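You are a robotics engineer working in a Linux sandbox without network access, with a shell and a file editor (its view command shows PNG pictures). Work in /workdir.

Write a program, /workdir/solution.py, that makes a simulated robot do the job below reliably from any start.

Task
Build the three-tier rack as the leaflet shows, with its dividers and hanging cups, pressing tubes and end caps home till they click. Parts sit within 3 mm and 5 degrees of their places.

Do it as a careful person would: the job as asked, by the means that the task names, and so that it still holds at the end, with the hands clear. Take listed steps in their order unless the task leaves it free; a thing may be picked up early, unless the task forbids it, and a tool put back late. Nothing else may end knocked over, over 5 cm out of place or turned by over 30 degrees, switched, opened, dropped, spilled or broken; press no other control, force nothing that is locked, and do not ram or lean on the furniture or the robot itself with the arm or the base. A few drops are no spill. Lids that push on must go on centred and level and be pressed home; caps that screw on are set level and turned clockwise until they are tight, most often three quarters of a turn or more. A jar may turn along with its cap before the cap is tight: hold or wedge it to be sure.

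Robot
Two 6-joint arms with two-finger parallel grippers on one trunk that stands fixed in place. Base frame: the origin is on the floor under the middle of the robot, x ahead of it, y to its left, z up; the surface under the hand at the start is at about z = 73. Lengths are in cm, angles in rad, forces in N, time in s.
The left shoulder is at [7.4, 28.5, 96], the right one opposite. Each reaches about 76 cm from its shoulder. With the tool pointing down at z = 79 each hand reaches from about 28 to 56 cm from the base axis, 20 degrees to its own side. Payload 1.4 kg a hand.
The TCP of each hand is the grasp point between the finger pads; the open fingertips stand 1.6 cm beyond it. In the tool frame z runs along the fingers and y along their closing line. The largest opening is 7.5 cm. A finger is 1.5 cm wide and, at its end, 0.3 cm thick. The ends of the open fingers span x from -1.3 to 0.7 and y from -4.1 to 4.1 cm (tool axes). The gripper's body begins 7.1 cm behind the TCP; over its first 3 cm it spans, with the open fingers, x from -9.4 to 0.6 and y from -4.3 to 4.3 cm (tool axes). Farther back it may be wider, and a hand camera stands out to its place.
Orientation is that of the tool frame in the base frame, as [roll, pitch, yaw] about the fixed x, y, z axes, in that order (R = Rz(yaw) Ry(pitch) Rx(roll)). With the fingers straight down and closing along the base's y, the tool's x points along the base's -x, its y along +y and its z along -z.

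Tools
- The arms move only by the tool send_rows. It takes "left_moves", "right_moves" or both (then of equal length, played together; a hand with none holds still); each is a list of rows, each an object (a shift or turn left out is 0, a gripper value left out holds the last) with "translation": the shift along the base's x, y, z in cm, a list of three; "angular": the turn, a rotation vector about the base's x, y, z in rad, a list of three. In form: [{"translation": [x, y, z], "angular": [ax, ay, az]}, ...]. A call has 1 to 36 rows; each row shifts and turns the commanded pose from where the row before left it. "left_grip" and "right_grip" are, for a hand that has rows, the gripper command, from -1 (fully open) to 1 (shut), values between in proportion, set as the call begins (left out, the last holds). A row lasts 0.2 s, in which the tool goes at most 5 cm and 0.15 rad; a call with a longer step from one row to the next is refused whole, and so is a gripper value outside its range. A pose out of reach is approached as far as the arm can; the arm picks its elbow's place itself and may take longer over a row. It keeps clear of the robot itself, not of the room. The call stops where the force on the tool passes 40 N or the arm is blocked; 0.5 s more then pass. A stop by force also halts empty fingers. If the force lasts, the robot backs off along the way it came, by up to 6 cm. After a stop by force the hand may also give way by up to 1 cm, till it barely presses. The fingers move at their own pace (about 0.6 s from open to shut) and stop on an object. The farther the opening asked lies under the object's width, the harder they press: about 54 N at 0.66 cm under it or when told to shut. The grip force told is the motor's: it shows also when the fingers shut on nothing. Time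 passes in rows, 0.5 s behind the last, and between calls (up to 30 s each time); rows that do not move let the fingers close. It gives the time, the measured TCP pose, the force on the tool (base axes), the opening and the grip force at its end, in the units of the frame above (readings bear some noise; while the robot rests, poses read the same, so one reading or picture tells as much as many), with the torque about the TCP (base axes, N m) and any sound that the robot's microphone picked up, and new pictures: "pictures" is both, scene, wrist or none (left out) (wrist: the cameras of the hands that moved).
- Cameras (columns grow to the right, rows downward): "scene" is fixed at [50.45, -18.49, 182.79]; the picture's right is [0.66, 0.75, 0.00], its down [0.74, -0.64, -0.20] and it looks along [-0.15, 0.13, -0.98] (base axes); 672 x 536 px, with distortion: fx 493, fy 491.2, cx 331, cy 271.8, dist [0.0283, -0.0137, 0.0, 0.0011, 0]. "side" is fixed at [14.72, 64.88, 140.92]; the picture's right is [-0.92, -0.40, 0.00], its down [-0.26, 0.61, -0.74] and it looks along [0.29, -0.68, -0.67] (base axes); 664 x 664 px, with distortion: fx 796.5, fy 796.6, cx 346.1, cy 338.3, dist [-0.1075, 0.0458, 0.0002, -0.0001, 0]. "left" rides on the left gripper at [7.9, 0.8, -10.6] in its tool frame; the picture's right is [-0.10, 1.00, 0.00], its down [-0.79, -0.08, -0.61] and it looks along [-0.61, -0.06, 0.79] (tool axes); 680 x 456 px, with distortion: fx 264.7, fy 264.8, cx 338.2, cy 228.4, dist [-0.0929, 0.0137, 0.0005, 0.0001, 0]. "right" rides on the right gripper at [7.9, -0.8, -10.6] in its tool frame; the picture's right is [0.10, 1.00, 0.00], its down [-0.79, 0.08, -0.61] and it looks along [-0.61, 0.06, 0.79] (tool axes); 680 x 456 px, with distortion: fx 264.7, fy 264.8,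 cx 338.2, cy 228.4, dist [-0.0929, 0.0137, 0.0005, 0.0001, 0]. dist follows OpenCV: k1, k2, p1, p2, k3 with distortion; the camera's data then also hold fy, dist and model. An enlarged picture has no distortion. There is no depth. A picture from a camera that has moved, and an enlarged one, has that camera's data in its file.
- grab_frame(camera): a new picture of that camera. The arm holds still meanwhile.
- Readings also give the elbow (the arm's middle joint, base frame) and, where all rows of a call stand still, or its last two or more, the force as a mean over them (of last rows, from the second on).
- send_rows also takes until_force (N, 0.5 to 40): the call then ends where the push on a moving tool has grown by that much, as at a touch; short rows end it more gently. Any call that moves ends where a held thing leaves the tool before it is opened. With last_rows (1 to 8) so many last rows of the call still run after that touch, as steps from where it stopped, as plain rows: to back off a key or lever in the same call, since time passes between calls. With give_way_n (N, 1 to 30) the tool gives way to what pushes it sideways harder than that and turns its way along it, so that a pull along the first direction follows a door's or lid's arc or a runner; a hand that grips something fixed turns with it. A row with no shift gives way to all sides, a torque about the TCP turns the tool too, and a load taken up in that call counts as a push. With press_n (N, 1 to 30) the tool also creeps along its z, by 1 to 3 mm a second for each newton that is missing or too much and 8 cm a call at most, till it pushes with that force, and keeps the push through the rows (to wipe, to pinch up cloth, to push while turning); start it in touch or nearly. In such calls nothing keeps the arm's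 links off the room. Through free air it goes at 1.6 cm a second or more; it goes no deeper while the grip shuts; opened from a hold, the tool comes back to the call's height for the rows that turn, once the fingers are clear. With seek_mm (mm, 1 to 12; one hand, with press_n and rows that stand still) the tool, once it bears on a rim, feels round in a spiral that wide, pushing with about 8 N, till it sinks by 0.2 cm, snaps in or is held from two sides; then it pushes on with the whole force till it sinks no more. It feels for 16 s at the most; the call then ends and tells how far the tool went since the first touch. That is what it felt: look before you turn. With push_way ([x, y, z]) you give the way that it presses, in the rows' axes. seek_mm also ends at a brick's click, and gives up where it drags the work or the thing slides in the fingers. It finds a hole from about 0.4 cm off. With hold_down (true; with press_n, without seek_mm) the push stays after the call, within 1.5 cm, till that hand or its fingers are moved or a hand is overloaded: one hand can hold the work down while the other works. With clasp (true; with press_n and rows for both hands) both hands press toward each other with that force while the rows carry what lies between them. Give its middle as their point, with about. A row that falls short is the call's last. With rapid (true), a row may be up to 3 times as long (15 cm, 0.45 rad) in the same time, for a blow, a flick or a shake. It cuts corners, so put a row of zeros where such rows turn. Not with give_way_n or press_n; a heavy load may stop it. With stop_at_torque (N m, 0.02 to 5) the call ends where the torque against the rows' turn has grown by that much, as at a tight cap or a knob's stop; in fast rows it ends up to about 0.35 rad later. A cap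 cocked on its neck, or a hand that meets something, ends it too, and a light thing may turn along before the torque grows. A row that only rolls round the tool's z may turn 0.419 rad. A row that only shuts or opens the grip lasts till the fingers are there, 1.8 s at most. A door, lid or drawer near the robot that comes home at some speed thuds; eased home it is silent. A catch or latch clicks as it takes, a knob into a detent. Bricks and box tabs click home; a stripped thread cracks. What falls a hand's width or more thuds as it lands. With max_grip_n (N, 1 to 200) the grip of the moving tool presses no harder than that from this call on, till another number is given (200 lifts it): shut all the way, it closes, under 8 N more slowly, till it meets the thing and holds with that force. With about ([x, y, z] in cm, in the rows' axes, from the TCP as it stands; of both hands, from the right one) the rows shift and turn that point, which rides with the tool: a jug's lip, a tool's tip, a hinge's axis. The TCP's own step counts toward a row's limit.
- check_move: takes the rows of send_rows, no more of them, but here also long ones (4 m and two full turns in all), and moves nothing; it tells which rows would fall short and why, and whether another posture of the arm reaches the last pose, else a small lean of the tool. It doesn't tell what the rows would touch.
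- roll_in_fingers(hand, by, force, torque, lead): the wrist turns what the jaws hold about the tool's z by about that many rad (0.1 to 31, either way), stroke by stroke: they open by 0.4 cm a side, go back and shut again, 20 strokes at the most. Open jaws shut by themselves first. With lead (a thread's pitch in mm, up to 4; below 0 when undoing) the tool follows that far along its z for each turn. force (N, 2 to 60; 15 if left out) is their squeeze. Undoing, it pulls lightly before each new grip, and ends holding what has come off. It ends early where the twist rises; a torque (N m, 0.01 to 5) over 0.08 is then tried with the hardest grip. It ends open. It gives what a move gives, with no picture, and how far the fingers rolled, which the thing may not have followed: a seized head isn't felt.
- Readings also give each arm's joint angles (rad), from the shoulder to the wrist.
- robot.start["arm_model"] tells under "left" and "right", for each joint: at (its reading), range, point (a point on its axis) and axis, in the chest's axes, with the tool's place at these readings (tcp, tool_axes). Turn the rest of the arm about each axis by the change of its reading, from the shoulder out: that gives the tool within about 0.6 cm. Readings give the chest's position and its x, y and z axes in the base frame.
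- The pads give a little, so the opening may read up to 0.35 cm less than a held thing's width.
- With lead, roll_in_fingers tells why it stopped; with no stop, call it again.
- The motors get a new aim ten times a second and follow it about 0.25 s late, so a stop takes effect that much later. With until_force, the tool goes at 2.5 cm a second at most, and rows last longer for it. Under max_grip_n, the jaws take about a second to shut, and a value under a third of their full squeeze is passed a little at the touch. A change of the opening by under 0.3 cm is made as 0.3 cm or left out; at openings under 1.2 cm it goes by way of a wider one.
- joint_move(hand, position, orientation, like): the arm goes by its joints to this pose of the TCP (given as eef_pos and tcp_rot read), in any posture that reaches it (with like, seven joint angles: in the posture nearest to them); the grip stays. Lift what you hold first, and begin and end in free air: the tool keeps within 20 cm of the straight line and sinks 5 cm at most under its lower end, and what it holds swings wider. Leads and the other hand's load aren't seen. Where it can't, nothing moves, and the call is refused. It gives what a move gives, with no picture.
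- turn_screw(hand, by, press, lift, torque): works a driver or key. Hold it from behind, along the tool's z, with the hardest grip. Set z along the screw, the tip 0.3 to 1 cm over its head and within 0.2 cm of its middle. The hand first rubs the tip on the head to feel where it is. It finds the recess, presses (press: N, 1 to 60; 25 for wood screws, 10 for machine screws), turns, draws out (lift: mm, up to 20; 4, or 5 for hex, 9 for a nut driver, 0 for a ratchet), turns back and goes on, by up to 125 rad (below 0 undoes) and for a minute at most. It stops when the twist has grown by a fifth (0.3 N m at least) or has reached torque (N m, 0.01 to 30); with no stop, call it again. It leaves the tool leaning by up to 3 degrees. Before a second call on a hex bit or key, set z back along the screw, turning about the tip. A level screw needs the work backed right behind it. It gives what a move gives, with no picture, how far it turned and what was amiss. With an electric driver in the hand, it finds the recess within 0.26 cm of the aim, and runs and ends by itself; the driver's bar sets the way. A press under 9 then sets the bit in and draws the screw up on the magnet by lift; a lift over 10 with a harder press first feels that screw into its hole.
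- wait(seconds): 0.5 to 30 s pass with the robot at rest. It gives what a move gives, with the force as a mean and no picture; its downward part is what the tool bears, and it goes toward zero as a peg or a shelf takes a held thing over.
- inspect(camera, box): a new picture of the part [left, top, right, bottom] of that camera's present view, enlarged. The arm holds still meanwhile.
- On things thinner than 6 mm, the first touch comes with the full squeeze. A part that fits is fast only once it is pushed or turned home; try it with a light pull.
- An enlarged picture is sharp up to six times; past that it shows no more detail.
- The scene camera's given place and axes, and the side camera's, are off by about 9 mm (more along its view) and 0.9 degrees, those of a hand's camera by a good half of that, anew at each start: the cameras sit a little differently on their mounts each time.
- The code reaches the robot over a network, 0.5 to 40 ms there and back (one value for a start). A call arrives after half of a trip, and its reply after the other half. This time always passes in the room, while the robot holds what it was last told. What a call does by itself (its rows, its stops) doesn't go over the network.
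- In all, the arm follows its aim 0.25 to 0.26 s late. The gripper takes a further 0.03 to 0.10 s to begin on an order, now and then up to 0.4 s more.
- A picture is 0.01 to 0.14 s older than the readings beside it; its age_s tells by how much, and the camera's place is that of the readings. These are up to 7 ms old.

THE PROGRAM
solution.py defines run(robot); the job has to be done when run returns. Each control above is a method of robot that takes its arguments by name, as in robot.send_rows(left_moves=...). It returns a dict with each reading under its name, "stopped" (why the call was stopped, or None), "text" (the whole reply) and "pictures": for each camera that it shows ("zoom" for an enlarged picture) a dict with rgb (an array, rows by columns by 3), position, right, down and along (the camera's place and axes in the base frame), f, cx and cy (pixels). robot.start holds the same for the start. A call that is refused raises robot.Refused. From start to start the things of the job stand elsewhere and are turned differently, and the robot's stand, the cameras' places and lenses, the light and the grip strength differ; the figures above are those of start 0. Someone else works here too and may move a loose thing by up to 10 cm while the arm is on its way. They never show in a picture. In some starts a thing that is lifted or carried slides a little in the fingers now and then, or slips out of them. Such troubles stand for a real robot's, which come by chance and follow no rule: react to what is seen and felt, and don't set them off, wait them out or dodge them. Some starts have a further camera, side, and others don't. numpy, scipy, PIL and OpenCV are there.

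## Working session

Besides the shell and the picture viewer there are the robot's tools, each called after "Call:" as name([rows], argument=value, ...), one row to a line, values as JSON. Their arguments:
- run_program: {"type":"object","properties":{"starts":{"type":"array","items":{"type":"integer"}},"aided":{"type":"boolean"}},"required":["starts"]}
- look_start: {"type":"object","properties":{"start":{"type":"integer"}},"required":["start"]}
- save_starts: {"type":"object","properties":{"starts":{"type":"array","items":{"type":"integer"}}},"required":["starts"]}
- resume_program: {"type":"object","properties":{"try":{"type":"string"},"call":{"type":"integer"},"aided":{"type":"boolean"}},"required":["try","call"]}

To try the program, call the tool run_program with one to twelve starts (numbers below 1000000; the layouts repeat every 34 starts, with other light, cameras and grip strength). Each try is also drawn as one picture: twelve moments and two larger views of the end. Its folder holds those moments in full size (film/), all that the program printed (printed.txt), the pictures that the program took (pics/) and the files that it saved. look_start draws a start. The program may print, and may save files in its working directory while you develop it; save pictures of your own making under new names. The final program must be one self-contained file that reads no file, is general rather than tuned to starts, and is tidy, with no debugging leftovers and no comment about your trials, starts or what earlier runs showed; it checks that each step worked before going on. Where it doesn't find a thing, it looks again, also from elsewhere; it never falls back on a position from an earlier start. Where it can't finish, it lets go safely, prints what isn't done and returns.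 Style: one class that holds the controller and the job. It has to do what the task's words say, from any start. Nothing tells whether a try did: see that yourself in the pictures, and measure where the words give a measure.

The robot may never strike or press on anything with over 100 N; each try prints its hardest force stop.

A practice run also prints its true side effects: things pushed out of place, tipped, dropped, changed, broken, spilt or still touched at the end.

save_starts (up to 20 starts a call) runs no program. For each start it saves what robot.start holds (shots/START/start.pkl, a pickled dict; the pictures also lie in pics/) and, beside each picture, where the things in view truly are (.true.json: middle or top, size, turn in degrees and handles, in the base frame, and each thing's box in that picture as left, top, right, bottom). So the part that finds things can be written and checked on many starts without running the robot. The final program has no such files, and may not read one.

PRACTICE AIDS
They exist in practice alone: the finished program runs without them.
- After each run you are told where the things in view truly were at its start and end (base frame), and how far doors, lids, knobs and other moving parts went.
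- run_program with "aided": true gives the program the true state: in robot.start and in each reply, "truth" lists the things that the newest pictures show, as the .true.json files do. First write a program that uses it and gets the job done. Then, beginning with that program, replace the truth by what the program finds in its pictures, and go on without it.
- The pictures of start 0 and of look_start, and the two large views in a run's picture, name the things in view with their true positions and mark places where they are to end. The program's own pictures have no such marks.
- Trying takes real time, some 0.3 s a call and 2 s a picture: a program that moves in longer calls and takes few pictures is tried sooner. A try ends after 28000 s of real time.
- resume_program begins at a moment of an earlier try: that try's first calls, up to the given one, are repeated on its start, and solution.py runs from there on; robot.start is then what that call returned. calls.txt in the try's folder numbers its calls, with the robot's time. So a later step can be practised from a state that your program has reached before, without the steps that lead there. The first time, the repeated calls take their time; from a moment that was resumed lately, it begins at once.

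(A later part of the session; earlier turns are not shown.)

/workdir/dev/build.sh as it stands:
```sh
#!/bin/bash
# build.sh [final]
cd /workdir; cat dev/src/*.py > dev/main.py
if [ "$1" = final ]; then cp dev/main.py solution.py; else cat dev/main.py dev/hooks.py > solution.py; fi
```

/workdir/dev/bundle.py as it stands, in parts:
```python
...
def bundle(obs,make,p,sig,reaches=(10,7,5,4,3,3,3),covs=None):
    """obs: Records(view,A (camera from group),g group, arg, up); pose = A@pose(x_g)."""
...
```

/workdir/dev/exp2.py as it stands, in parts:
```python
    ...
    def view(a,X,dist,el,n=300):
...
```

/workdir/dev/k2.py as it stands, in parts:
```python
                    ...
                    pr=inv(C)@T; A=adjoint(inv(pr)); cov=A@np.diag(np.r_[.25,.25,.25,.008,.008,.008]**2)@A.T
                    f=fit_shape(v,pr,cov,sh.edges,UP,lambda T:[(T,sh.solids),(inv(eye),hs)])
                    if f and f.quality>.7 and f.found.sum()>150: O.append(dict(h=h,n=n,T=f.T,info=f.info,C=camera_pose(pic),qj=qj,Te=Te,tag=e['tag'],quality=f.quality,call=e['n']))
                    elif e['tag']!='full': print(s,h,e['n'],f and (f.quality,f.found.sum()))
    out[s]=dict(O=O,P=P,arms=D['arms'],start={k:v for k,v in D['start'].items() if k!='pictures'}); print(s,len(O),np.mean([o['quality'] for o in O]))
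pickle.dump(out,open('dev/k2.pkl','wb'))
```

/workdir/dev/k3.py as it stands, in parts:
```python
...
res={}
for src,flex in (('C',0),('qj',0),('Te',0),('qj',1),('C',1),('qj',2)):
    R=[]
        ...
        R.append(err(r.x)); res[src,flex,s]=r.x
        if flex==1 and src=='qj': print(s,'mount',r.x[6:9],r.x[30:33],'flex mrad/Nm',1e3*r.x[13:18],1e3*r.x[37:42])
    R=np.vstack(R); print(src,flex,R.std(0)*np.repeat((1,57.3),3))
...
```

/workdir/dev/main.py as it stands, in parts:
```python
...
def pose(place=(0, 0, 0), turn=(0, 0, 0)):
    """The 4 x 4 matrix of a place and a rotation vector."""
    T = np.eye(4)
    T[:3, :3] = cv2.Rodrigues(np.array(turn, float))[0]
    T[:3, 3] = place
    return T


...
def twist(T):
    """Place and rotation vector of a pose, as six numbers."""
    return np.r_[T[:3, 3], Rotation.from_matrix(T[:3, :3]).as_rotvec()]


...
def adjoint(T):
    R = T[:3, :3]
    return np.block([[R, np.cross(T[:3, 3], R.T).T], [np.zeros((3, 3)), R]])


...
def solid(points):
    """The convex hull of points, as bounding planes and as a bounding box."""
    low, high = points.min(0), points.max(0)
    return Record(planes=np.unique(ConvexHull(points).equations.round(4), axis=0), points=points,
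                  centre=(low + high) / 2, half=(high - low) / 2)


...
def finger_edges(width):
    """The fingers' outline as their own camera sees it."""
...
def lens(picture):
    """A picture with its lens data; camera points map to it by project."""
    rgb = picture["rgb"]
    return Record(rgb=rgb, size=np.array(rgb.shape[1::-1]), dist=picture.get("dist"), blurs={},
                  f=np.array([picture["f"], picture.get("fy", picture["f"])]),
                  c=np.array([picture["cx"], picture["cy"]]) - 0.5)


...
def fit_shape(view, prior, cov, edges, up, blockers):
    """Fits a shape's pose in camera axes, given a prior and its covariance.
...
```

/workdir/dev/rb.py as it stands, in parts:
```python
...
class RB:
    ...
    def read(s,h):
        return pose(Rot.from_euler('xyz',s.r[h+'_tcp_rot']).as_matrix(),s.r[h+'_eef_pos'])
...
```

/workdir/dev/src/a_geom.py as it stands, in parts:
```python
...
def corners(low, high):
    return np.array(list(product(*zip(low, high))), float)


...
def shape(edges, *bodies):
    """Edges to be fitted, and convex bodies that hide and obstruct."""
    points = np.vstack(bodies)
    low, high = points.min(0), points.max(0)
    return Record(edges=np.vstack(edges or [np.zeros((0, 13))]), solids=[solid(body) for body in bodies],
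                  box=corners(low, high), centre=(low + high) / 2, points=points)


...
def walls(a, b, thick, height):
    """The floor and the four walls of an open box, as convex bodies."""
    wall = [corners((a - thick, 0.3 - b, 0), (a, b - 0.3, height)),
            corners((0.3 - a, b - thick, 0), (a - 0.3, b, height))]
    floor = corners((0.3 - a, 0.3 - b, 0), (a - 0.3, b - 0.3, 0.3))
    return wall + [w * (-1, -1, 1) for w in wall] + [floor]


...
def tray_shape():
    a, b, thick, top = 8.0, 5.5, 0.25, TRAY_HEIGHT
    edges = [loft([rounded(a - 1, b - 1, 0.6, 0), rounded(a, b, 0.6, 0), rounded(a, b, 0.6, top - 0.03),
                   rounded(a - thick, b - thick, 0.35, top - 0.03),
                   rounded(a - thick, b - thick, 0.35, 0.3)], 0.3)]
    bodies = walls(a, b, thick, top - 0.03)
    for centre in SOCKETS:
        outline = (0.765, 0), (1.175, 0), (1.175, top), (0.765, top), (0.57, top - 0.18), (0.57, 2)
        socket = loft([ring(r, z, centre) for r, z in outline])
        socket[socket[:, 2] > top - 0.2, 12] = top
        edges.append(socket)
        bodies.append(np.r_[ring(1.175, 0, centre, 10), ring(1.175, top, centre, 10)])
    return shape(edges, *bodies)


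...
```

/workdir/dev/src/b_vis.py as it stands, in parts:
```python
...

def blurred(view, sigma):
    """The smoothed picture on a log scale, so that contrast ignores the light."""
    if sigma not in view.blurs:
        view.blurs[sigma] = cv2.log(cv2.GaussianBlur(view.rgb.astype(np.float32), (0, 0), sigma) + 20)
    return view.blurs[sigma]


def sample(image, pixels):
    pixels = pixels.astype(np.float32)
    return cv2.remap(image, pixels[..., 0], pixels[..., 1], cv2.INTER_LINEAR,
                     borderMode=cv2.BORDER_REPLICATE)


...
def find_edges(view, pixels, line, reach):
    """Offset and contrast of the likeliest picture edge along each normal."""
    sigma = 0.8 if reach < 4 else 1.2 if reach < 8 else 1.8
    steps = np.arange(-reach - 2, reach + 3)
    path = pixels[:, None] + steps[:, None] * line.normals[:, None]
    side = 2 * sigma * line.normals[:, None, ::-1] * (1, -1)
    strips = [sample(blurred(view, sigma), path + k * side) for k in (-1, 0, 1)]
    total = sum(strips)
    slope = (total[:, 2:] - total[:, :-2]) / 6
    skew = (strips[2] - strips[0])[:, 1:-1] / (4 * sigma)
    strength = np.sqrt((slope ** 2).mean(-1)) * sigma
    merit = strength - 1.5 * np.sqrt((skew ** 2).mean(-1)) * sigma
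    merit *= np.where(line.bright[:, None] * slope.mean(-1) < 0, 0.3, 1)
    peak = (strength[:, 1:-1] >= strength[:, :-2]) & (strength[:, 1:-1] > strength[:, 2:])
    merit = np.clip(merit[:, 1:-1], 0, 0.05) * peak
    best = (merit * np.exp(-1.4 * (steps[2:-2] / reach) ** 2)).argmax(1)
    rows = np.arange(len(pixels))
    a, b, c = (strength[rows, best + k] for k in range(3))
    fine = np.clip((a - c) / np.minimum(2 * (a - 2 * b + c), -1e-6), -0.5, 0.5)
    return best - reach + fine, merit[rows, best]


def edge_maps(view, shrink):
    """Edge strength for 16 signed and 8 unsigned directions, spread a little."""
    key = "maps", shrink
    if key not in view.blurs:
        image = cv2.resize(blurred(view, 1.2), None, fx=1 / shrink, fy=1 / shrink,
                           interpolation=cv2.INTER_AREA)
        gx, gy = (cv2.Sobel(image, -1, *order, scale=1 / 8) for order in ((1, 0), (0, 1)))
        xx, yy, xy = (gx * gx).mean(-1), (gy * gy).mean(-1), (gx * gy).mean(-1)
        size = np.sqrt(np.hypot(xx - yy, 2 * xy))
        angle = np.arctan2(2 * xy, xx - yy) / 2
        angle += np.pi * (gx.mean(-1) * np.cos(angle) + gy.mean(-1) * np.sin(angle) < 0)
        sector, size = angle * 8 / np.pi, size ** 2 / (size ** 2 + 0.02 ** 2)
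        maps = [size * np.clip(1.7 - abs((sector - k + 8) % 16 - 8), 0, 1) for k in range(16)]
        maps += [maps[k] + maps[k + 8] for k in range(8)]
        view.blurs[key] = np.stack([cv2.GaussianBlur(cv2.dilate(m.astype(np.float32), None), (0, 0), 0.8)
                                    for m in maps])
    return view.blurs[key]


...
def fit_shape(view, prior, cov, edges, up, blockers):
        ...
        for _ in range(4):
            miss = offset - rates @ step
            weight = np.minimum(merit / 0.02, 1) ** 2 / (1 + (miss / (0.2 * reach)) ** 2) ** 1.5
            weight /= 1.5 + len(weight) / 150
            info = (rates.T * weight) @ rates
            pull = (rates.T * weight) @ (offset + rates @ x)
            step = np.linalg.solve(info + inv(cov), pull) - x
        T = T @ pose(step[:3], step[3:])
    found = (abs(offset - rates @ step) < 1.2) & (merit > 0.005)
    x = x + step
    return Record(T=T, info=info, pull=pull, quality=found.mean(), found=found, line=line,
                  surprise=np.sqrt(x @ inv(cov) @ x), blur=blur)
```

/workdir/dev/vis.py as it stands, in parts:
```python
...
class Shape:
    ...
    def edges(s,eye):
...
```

View /workdir/dev/g.png

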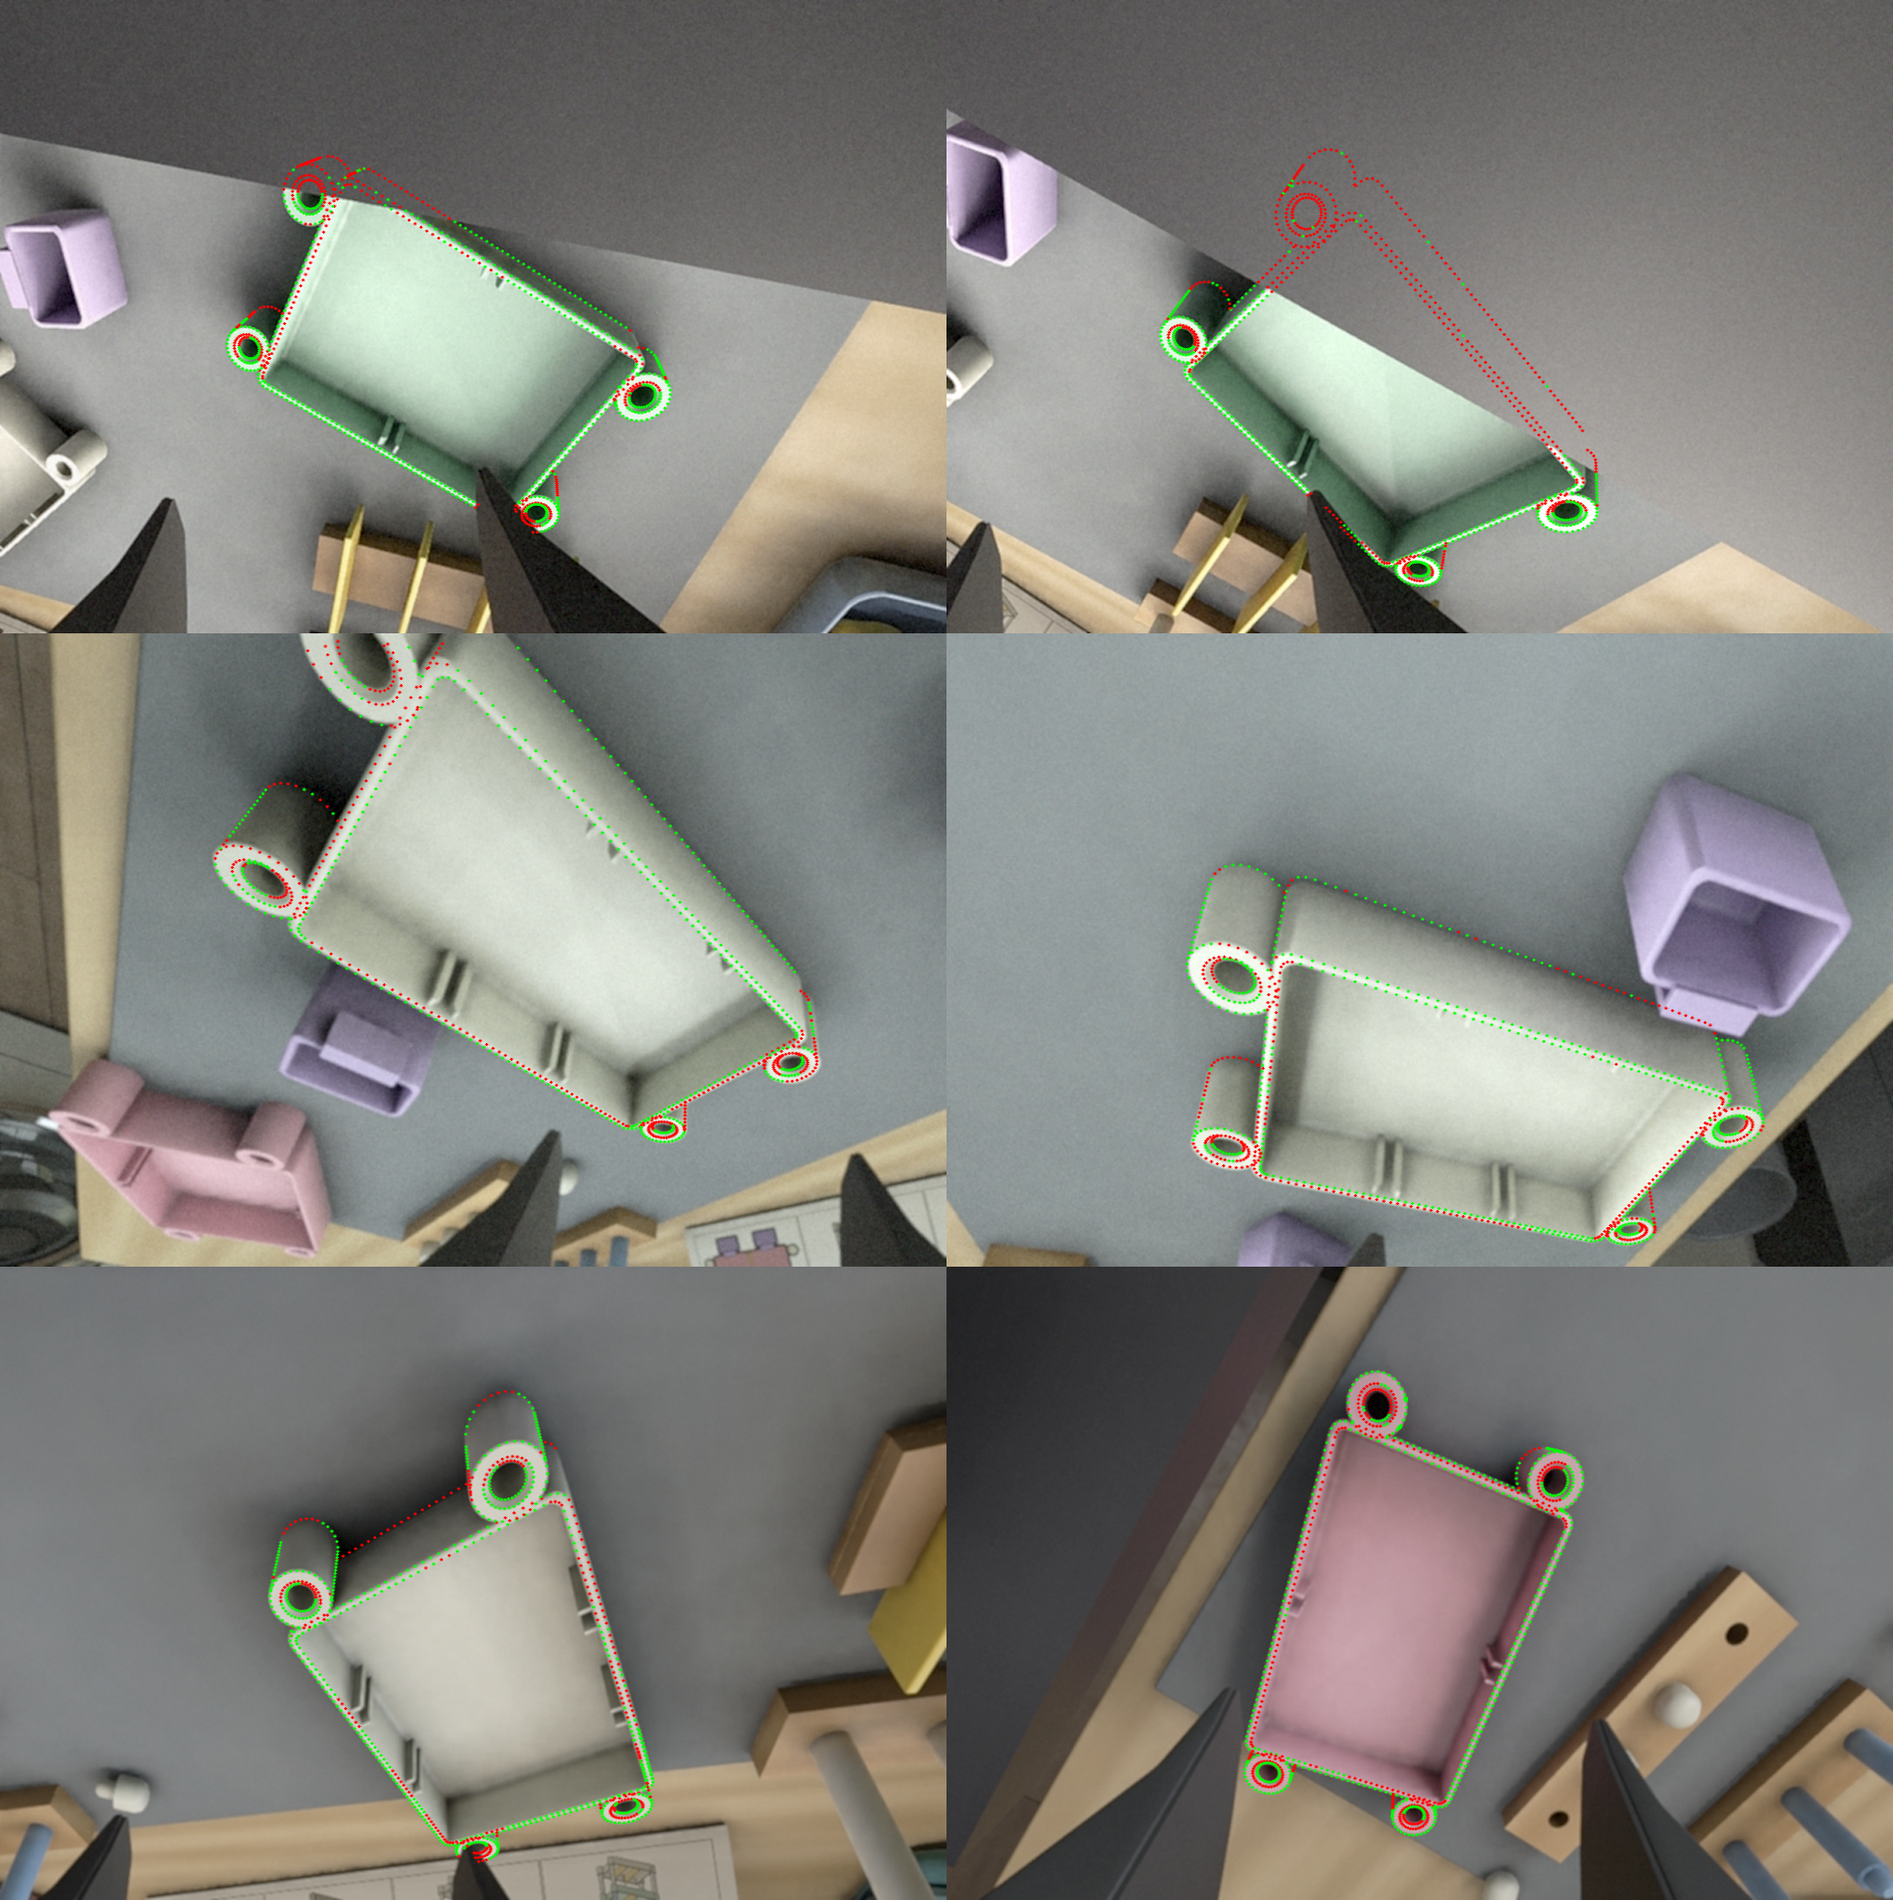

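```bash
cd /workdir; python - <<'E'
s=open('dev/src/b_vis.py').read()
old=s[s.index('def blurred'):s.index('def sample')]
new='''GAMMA = 1.0


def blurred(view, sigma):
    if sigma not in view.blurs:
        view.blurs[sigma] = cv2.GaussianBlur(((view.rgb.astype(np.float32) + 20) / 128) ** GAMMA, (0, 0), sigma)
    return view.blurs[sigma]


'''
s=s.replace(old,new)
s=s.replace('''    total = sum(strips)
    slope = (total[:, 2:] - total[:, :-2]) / 6
    skew = (strips[2] - strips[0])[:, 1:-1] / (4 * sigma)
''','''    total = sum(strips)
    light = total.mean(1, keepdims=True) / 3 * GAMMA
    slope = (total[:, 2:] - total[:, :-2]) / 6 / light
    skew = (strips[2] - strips[0])[:, 1:-1] / (4 * sigma) / light
''')
s=s.replace("image = cv2.resize(blurred(view, 1.2), None,","image = cv2.resize(cv2.log(blurred(view, 1.2)) / GAMMA, None,")
s=s.replace("found = (abs(offset - rates @ step) < 1.2)","found = (abs(offset - rates @ step) < 1.6)")
open('dev/src/b_vis.py','w').write(s)
s=open('dev/src/a_geom.py').read()
s=s.replace("        edges.append(socket)\n","        edges.append(socket[abs(socket[:, 0]) > a + 0.1])\n")
s=s.replace("    bodies = walls(a, b, thick, top - 0.03)\n","    edges[0] = edges[0][(abs(edges[0][:, 0]) < a - 0.1) | (abs(abs(edges[0][:, 1]) - 4) > 0.9)]\n    bodies = walls(a, b, thick, top - 0.03)\n")
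open('dev/src/a_geom.py','w').write(s)
s=open('dev/k2.py').read()
s=s.replace("out={}","import main; main.GAMMA=float(sys.argv[1]); deck=shape([],corners((-15,-44,76),(15,44,90))).solids\nout={}").replace("(inv(eye),hs)])","(inv(eye),hs),(inv(C),deck)])").replace("f.quality>.7","f.quality>.6").replace("                    elif e['tag']!='full': print(s,h,e['n'],f and (f.quality,f.found.sum()))\n","").replace("print(s,len(O),np.mean([o['quality'] for o in O]))","print(len(O),round(np.mean([o['quality'] for o in O]),3),end='; ')")
open('dev/k2.py','w').write(s)
s=open('dev/k3.py').read()
s=s.replace("(('C',0),('qj',0),('Te',0),('qj',1),('C',1),('qj',2))","(('C',1),)").replace("if flex==1 and src=='qj'","if len(sys.argv)>1")
open('dev/k3.py','w').write(s)
E
dev/build.sh; for g in 0.1 1 1.6 2.2; do python dev/k2.py $g; python dev/k3.py; done
```

```text
61 0.796; 67 0.826; 51 0.805; 56 0.818; 59 0.817; 64 0.833; C 1 [0.064 0.073 0.051 0.235 0.147 0.107]
61 0.811; 67 0.84; 55 0.831; 56 0.839; 60 0.827; 64 0.845; C 1 [0.064 0.074 0.051 0.236 0.147 0.104]
61 0.811; 67 0.842; 56 0.838; 56 0.847; 60 0.834; 65 0.846; C 1 [0.065 0.074 0.051 0.237 0.148 0.103]
61 0.807; 67 0.845; 55 0.845; 56 0.846; 60 0.835; 65 0.842; C 1 [0.065 0.073 0.052 0.237 0.149 0.103]
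```

```bash
cd /workdir; sed -i 's/^GAMMA = 1.0/GAMMA = 1.8/' dev/src/b_vis.py; dev/build.sh; python dev/k2.py 1.8 >/dev/null; python dev/k3.py >/dev/null; cat > dev/h4.py <<'E'
from bundle import *
import main
MT={'left':pose([7.96,0.77,-10.64],[-0.4963,-0.5474,1.6013]),'right':pose([7.96,-0.77,-10.64],[-0.534,-0.484,1.415])}
def make(p,w):
    zt,z1,z2,z3, n0,n2,n3, f0,f1,f3, t0,t2,t3,dy=p
    lin=lambda z,za,zb,a,b:a+(b-a)*(z-za)/(zb-za)
    main.FINGER=[(zt,n0,f0,t0),(z1,lin(z1,zt,z2,n0,n2),f1,lin(z1,zt,z2,t0,t2)),(z2,n2,lin(z2,z1,z3,f1,f3),t2),(z3,n3,f3,t3)][::-1]
    return Record(edges=finger_edges(w+2*dy),solids=[solid(corners((50,50,50),(51,51,51)))])
p=[1.5,.15,-1.25,-4.9,.54,.7,.9,-.58,-1.78,-5,.23,.62,1.95,0]
obs=[];covs=[]; res=pickle.load(open('dev/k3.pkl','rb')); K=[]
def first(v,h):
    A=adjoint(MT[h]); c=A@np.diag(np.r_[.28,.28,.57,.006,.006,.006]**2)@A.T
    return fit_shape(v,inv(MT[h]),c,make(p,7.5).edges,np.zeros(3),lambda T:[])
for s in (0,8,13,20,3,31):
    D=pickle.load(open(f'runs/009_start{s}/log.pkl','rb'))
    for h in MT:
        y=res['C',1,s][24*(h=='right'):][6:12]; M=MT[h]@pose(y[:3],y[3:]); f=None
        for e in D['log']:
            if e['tag'].startswith('finger') and e['kw'].get('camera')==h:
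                v=lens(list(e['r']['pictures'].values())[0]); f=f or first(v,h)
                obs.append(Record(view=v,A=f.T,g=len(covs),arg=7.5,up=np.zeros(3),h=h))
        covs.append(np.diag(np.r_[1,1,1,.01,.01,.01]**2)); K.append((M,obs[-1]))
    del D
for it in range(3):
    p,x=bundle(obs,make,p,[1e-3,.3,.3,.3,1e-3,.01,.02,1e-3,.2,.5,.03,.2,.3,1e-3],(5,4,3,3),covs)
    E=np.array([twist(M@o.T) for M,o in K]); print('tool frame err mean',E.mean(0),'std',E.std(0))
    for o in obs: o.A=o.T
    m=E.mean(0); p=p+np.r_[[m[2]]*4,[m[0]]*6,0,0,0,0]
    for o in obs: o.A=o.A@pose((-m[0],0,-m[2]))
make(p,7.5); print(np.round(main.FINGER,2).tolist()); print(E)
E
python dev/h4.py
```

```text
q 0.9509641873278237 p [ 1.5    0.134 -1.452 -4.585  0.539  0.738  0.93  -0.58  -1.812 -4.847  0.274  0.634  1.72   0.   ] 
sd [0.001 0.03  0.017 0.237 0.001 0.008 0.016 0.001 0.021 0.157 0.002 0.007 0.078 0.001]
tool frame err mean [ 0.144  0.01  -0.147  0.001 -0.006  0.001] std [0.043 0.051 0.164 0.003 0.003 0.006]
q 0.9511494252873564 p [ 1.353  0.005 -1.659 -4.455  0.683  0.908  1.097 -0.436 -1.673 -4.579  0.277  0.607  1.534  0.   ] 
sd [0.001 0.029 0.018 0.23  0.001 0.008 0.017 0.001 0.021 0.155 0.002 0.007 0.074 0.001]
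tool frame err mean [ 0.004  0.011 -0.002  0.001 -0.012  0.001] std [0.043 0.05  0.165 0.004 0.003 0.006]
q 0.9505952380952379 p [ 1.351  0.009 -1.71  -4.219  0.687  0.933  1.12  -0.432 -1.673 -4.458  0.278  0.586  1.384  0.   ] 
sd [0.001 0.029 0.019 0.225 0.001 0.009 0.017 0.001 0.021 0.152 0.002 0.007 0.07  0.001]
tool frame err mean [ 0.003  0.012  0.002  0.002 -0.017  0.001] std [0.043 0.049 0.166 0.006 0.003 0.006]
[[-4.22, 1.12, -4.45, 1.38], [-1.71, 0.94, -2.8, 0.59], [0.01, 0.8, -1.67, 0.41], [1.35, 0.69, -0.43, 0.28]]
[[ 0.074 -0.033 -0.069  0.007 -0.017 -0.004]
 [ 0.006  0.015  0.036 -0.005 -0.016  0.   ]
 [ 0.047  0.023 -0.079  0.004 -0.024  0.006]
 [-0.053  0.119  0.265 -0.002 -0.016  0.007]
 [ 0.043  0.     0.081  0.009 -0.017 -0.004]
 [-0.082 -0.018  0.051 -0.008 -0.021 -0.008]
 [-0.003 -0.036  0.018  0.008 -0.011 -0.001]
 [-0.027  0.062 -0.052 -0.    -0.02   0.001]
 [-0.014  0.044 -0.036  0.009 -0.014  0.014]
 [-0.018  0.056  0.067 -0.003 -0.017  0.003]
 [ 0.021 -0.052  0.187  0.003 -0.021  0.007]
 [ 0.046 -0.037 -0.442 -0.002 -0.016 -0.004]]
```

```bash
cd /workdir; ls dev dev/src runs; wc -l dev/src/*.py
```

```text
dev:
__pycache__
build.sh
bundle.py
c1.py
c2.py
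c3.py
c4.py
c5.py
c6.py
devlib.py
exp1.py
exp2.py
f1.pkl
f1.py
f2.py
f3.pkl
f3.py
f4.py
f5.py
fake.py
g.png
g1.py
g2.png
grid.py
h1.py
h2.pkl
h2.py
h3.py
h4.py
hooks.py
k1.py
k2.pkl
k2.py
k3.pkl
k3.py
k4.py
kin.py
m1.png
m2.png
m3.png
main.py
mont.py
rb.py
showlog.py
src
summ.py
summ2.py
vis.py

dev/src:
a_geom.py
b_vis.py
c_arm.py
e_core.py

runs:
003_start7
004_start8
005_start7
006_start8
007_start13
007_start23
007_start26
008_start2
008_start36
009_start0
009_start13
009_start20
009_start3
009_start31
009_start8
  240 dev/src/a_geom.py
  196 dev/src/b_vis.py
   87 dev/src/c_arm.py
  293 dev/src/e_core.py
  816 total
```

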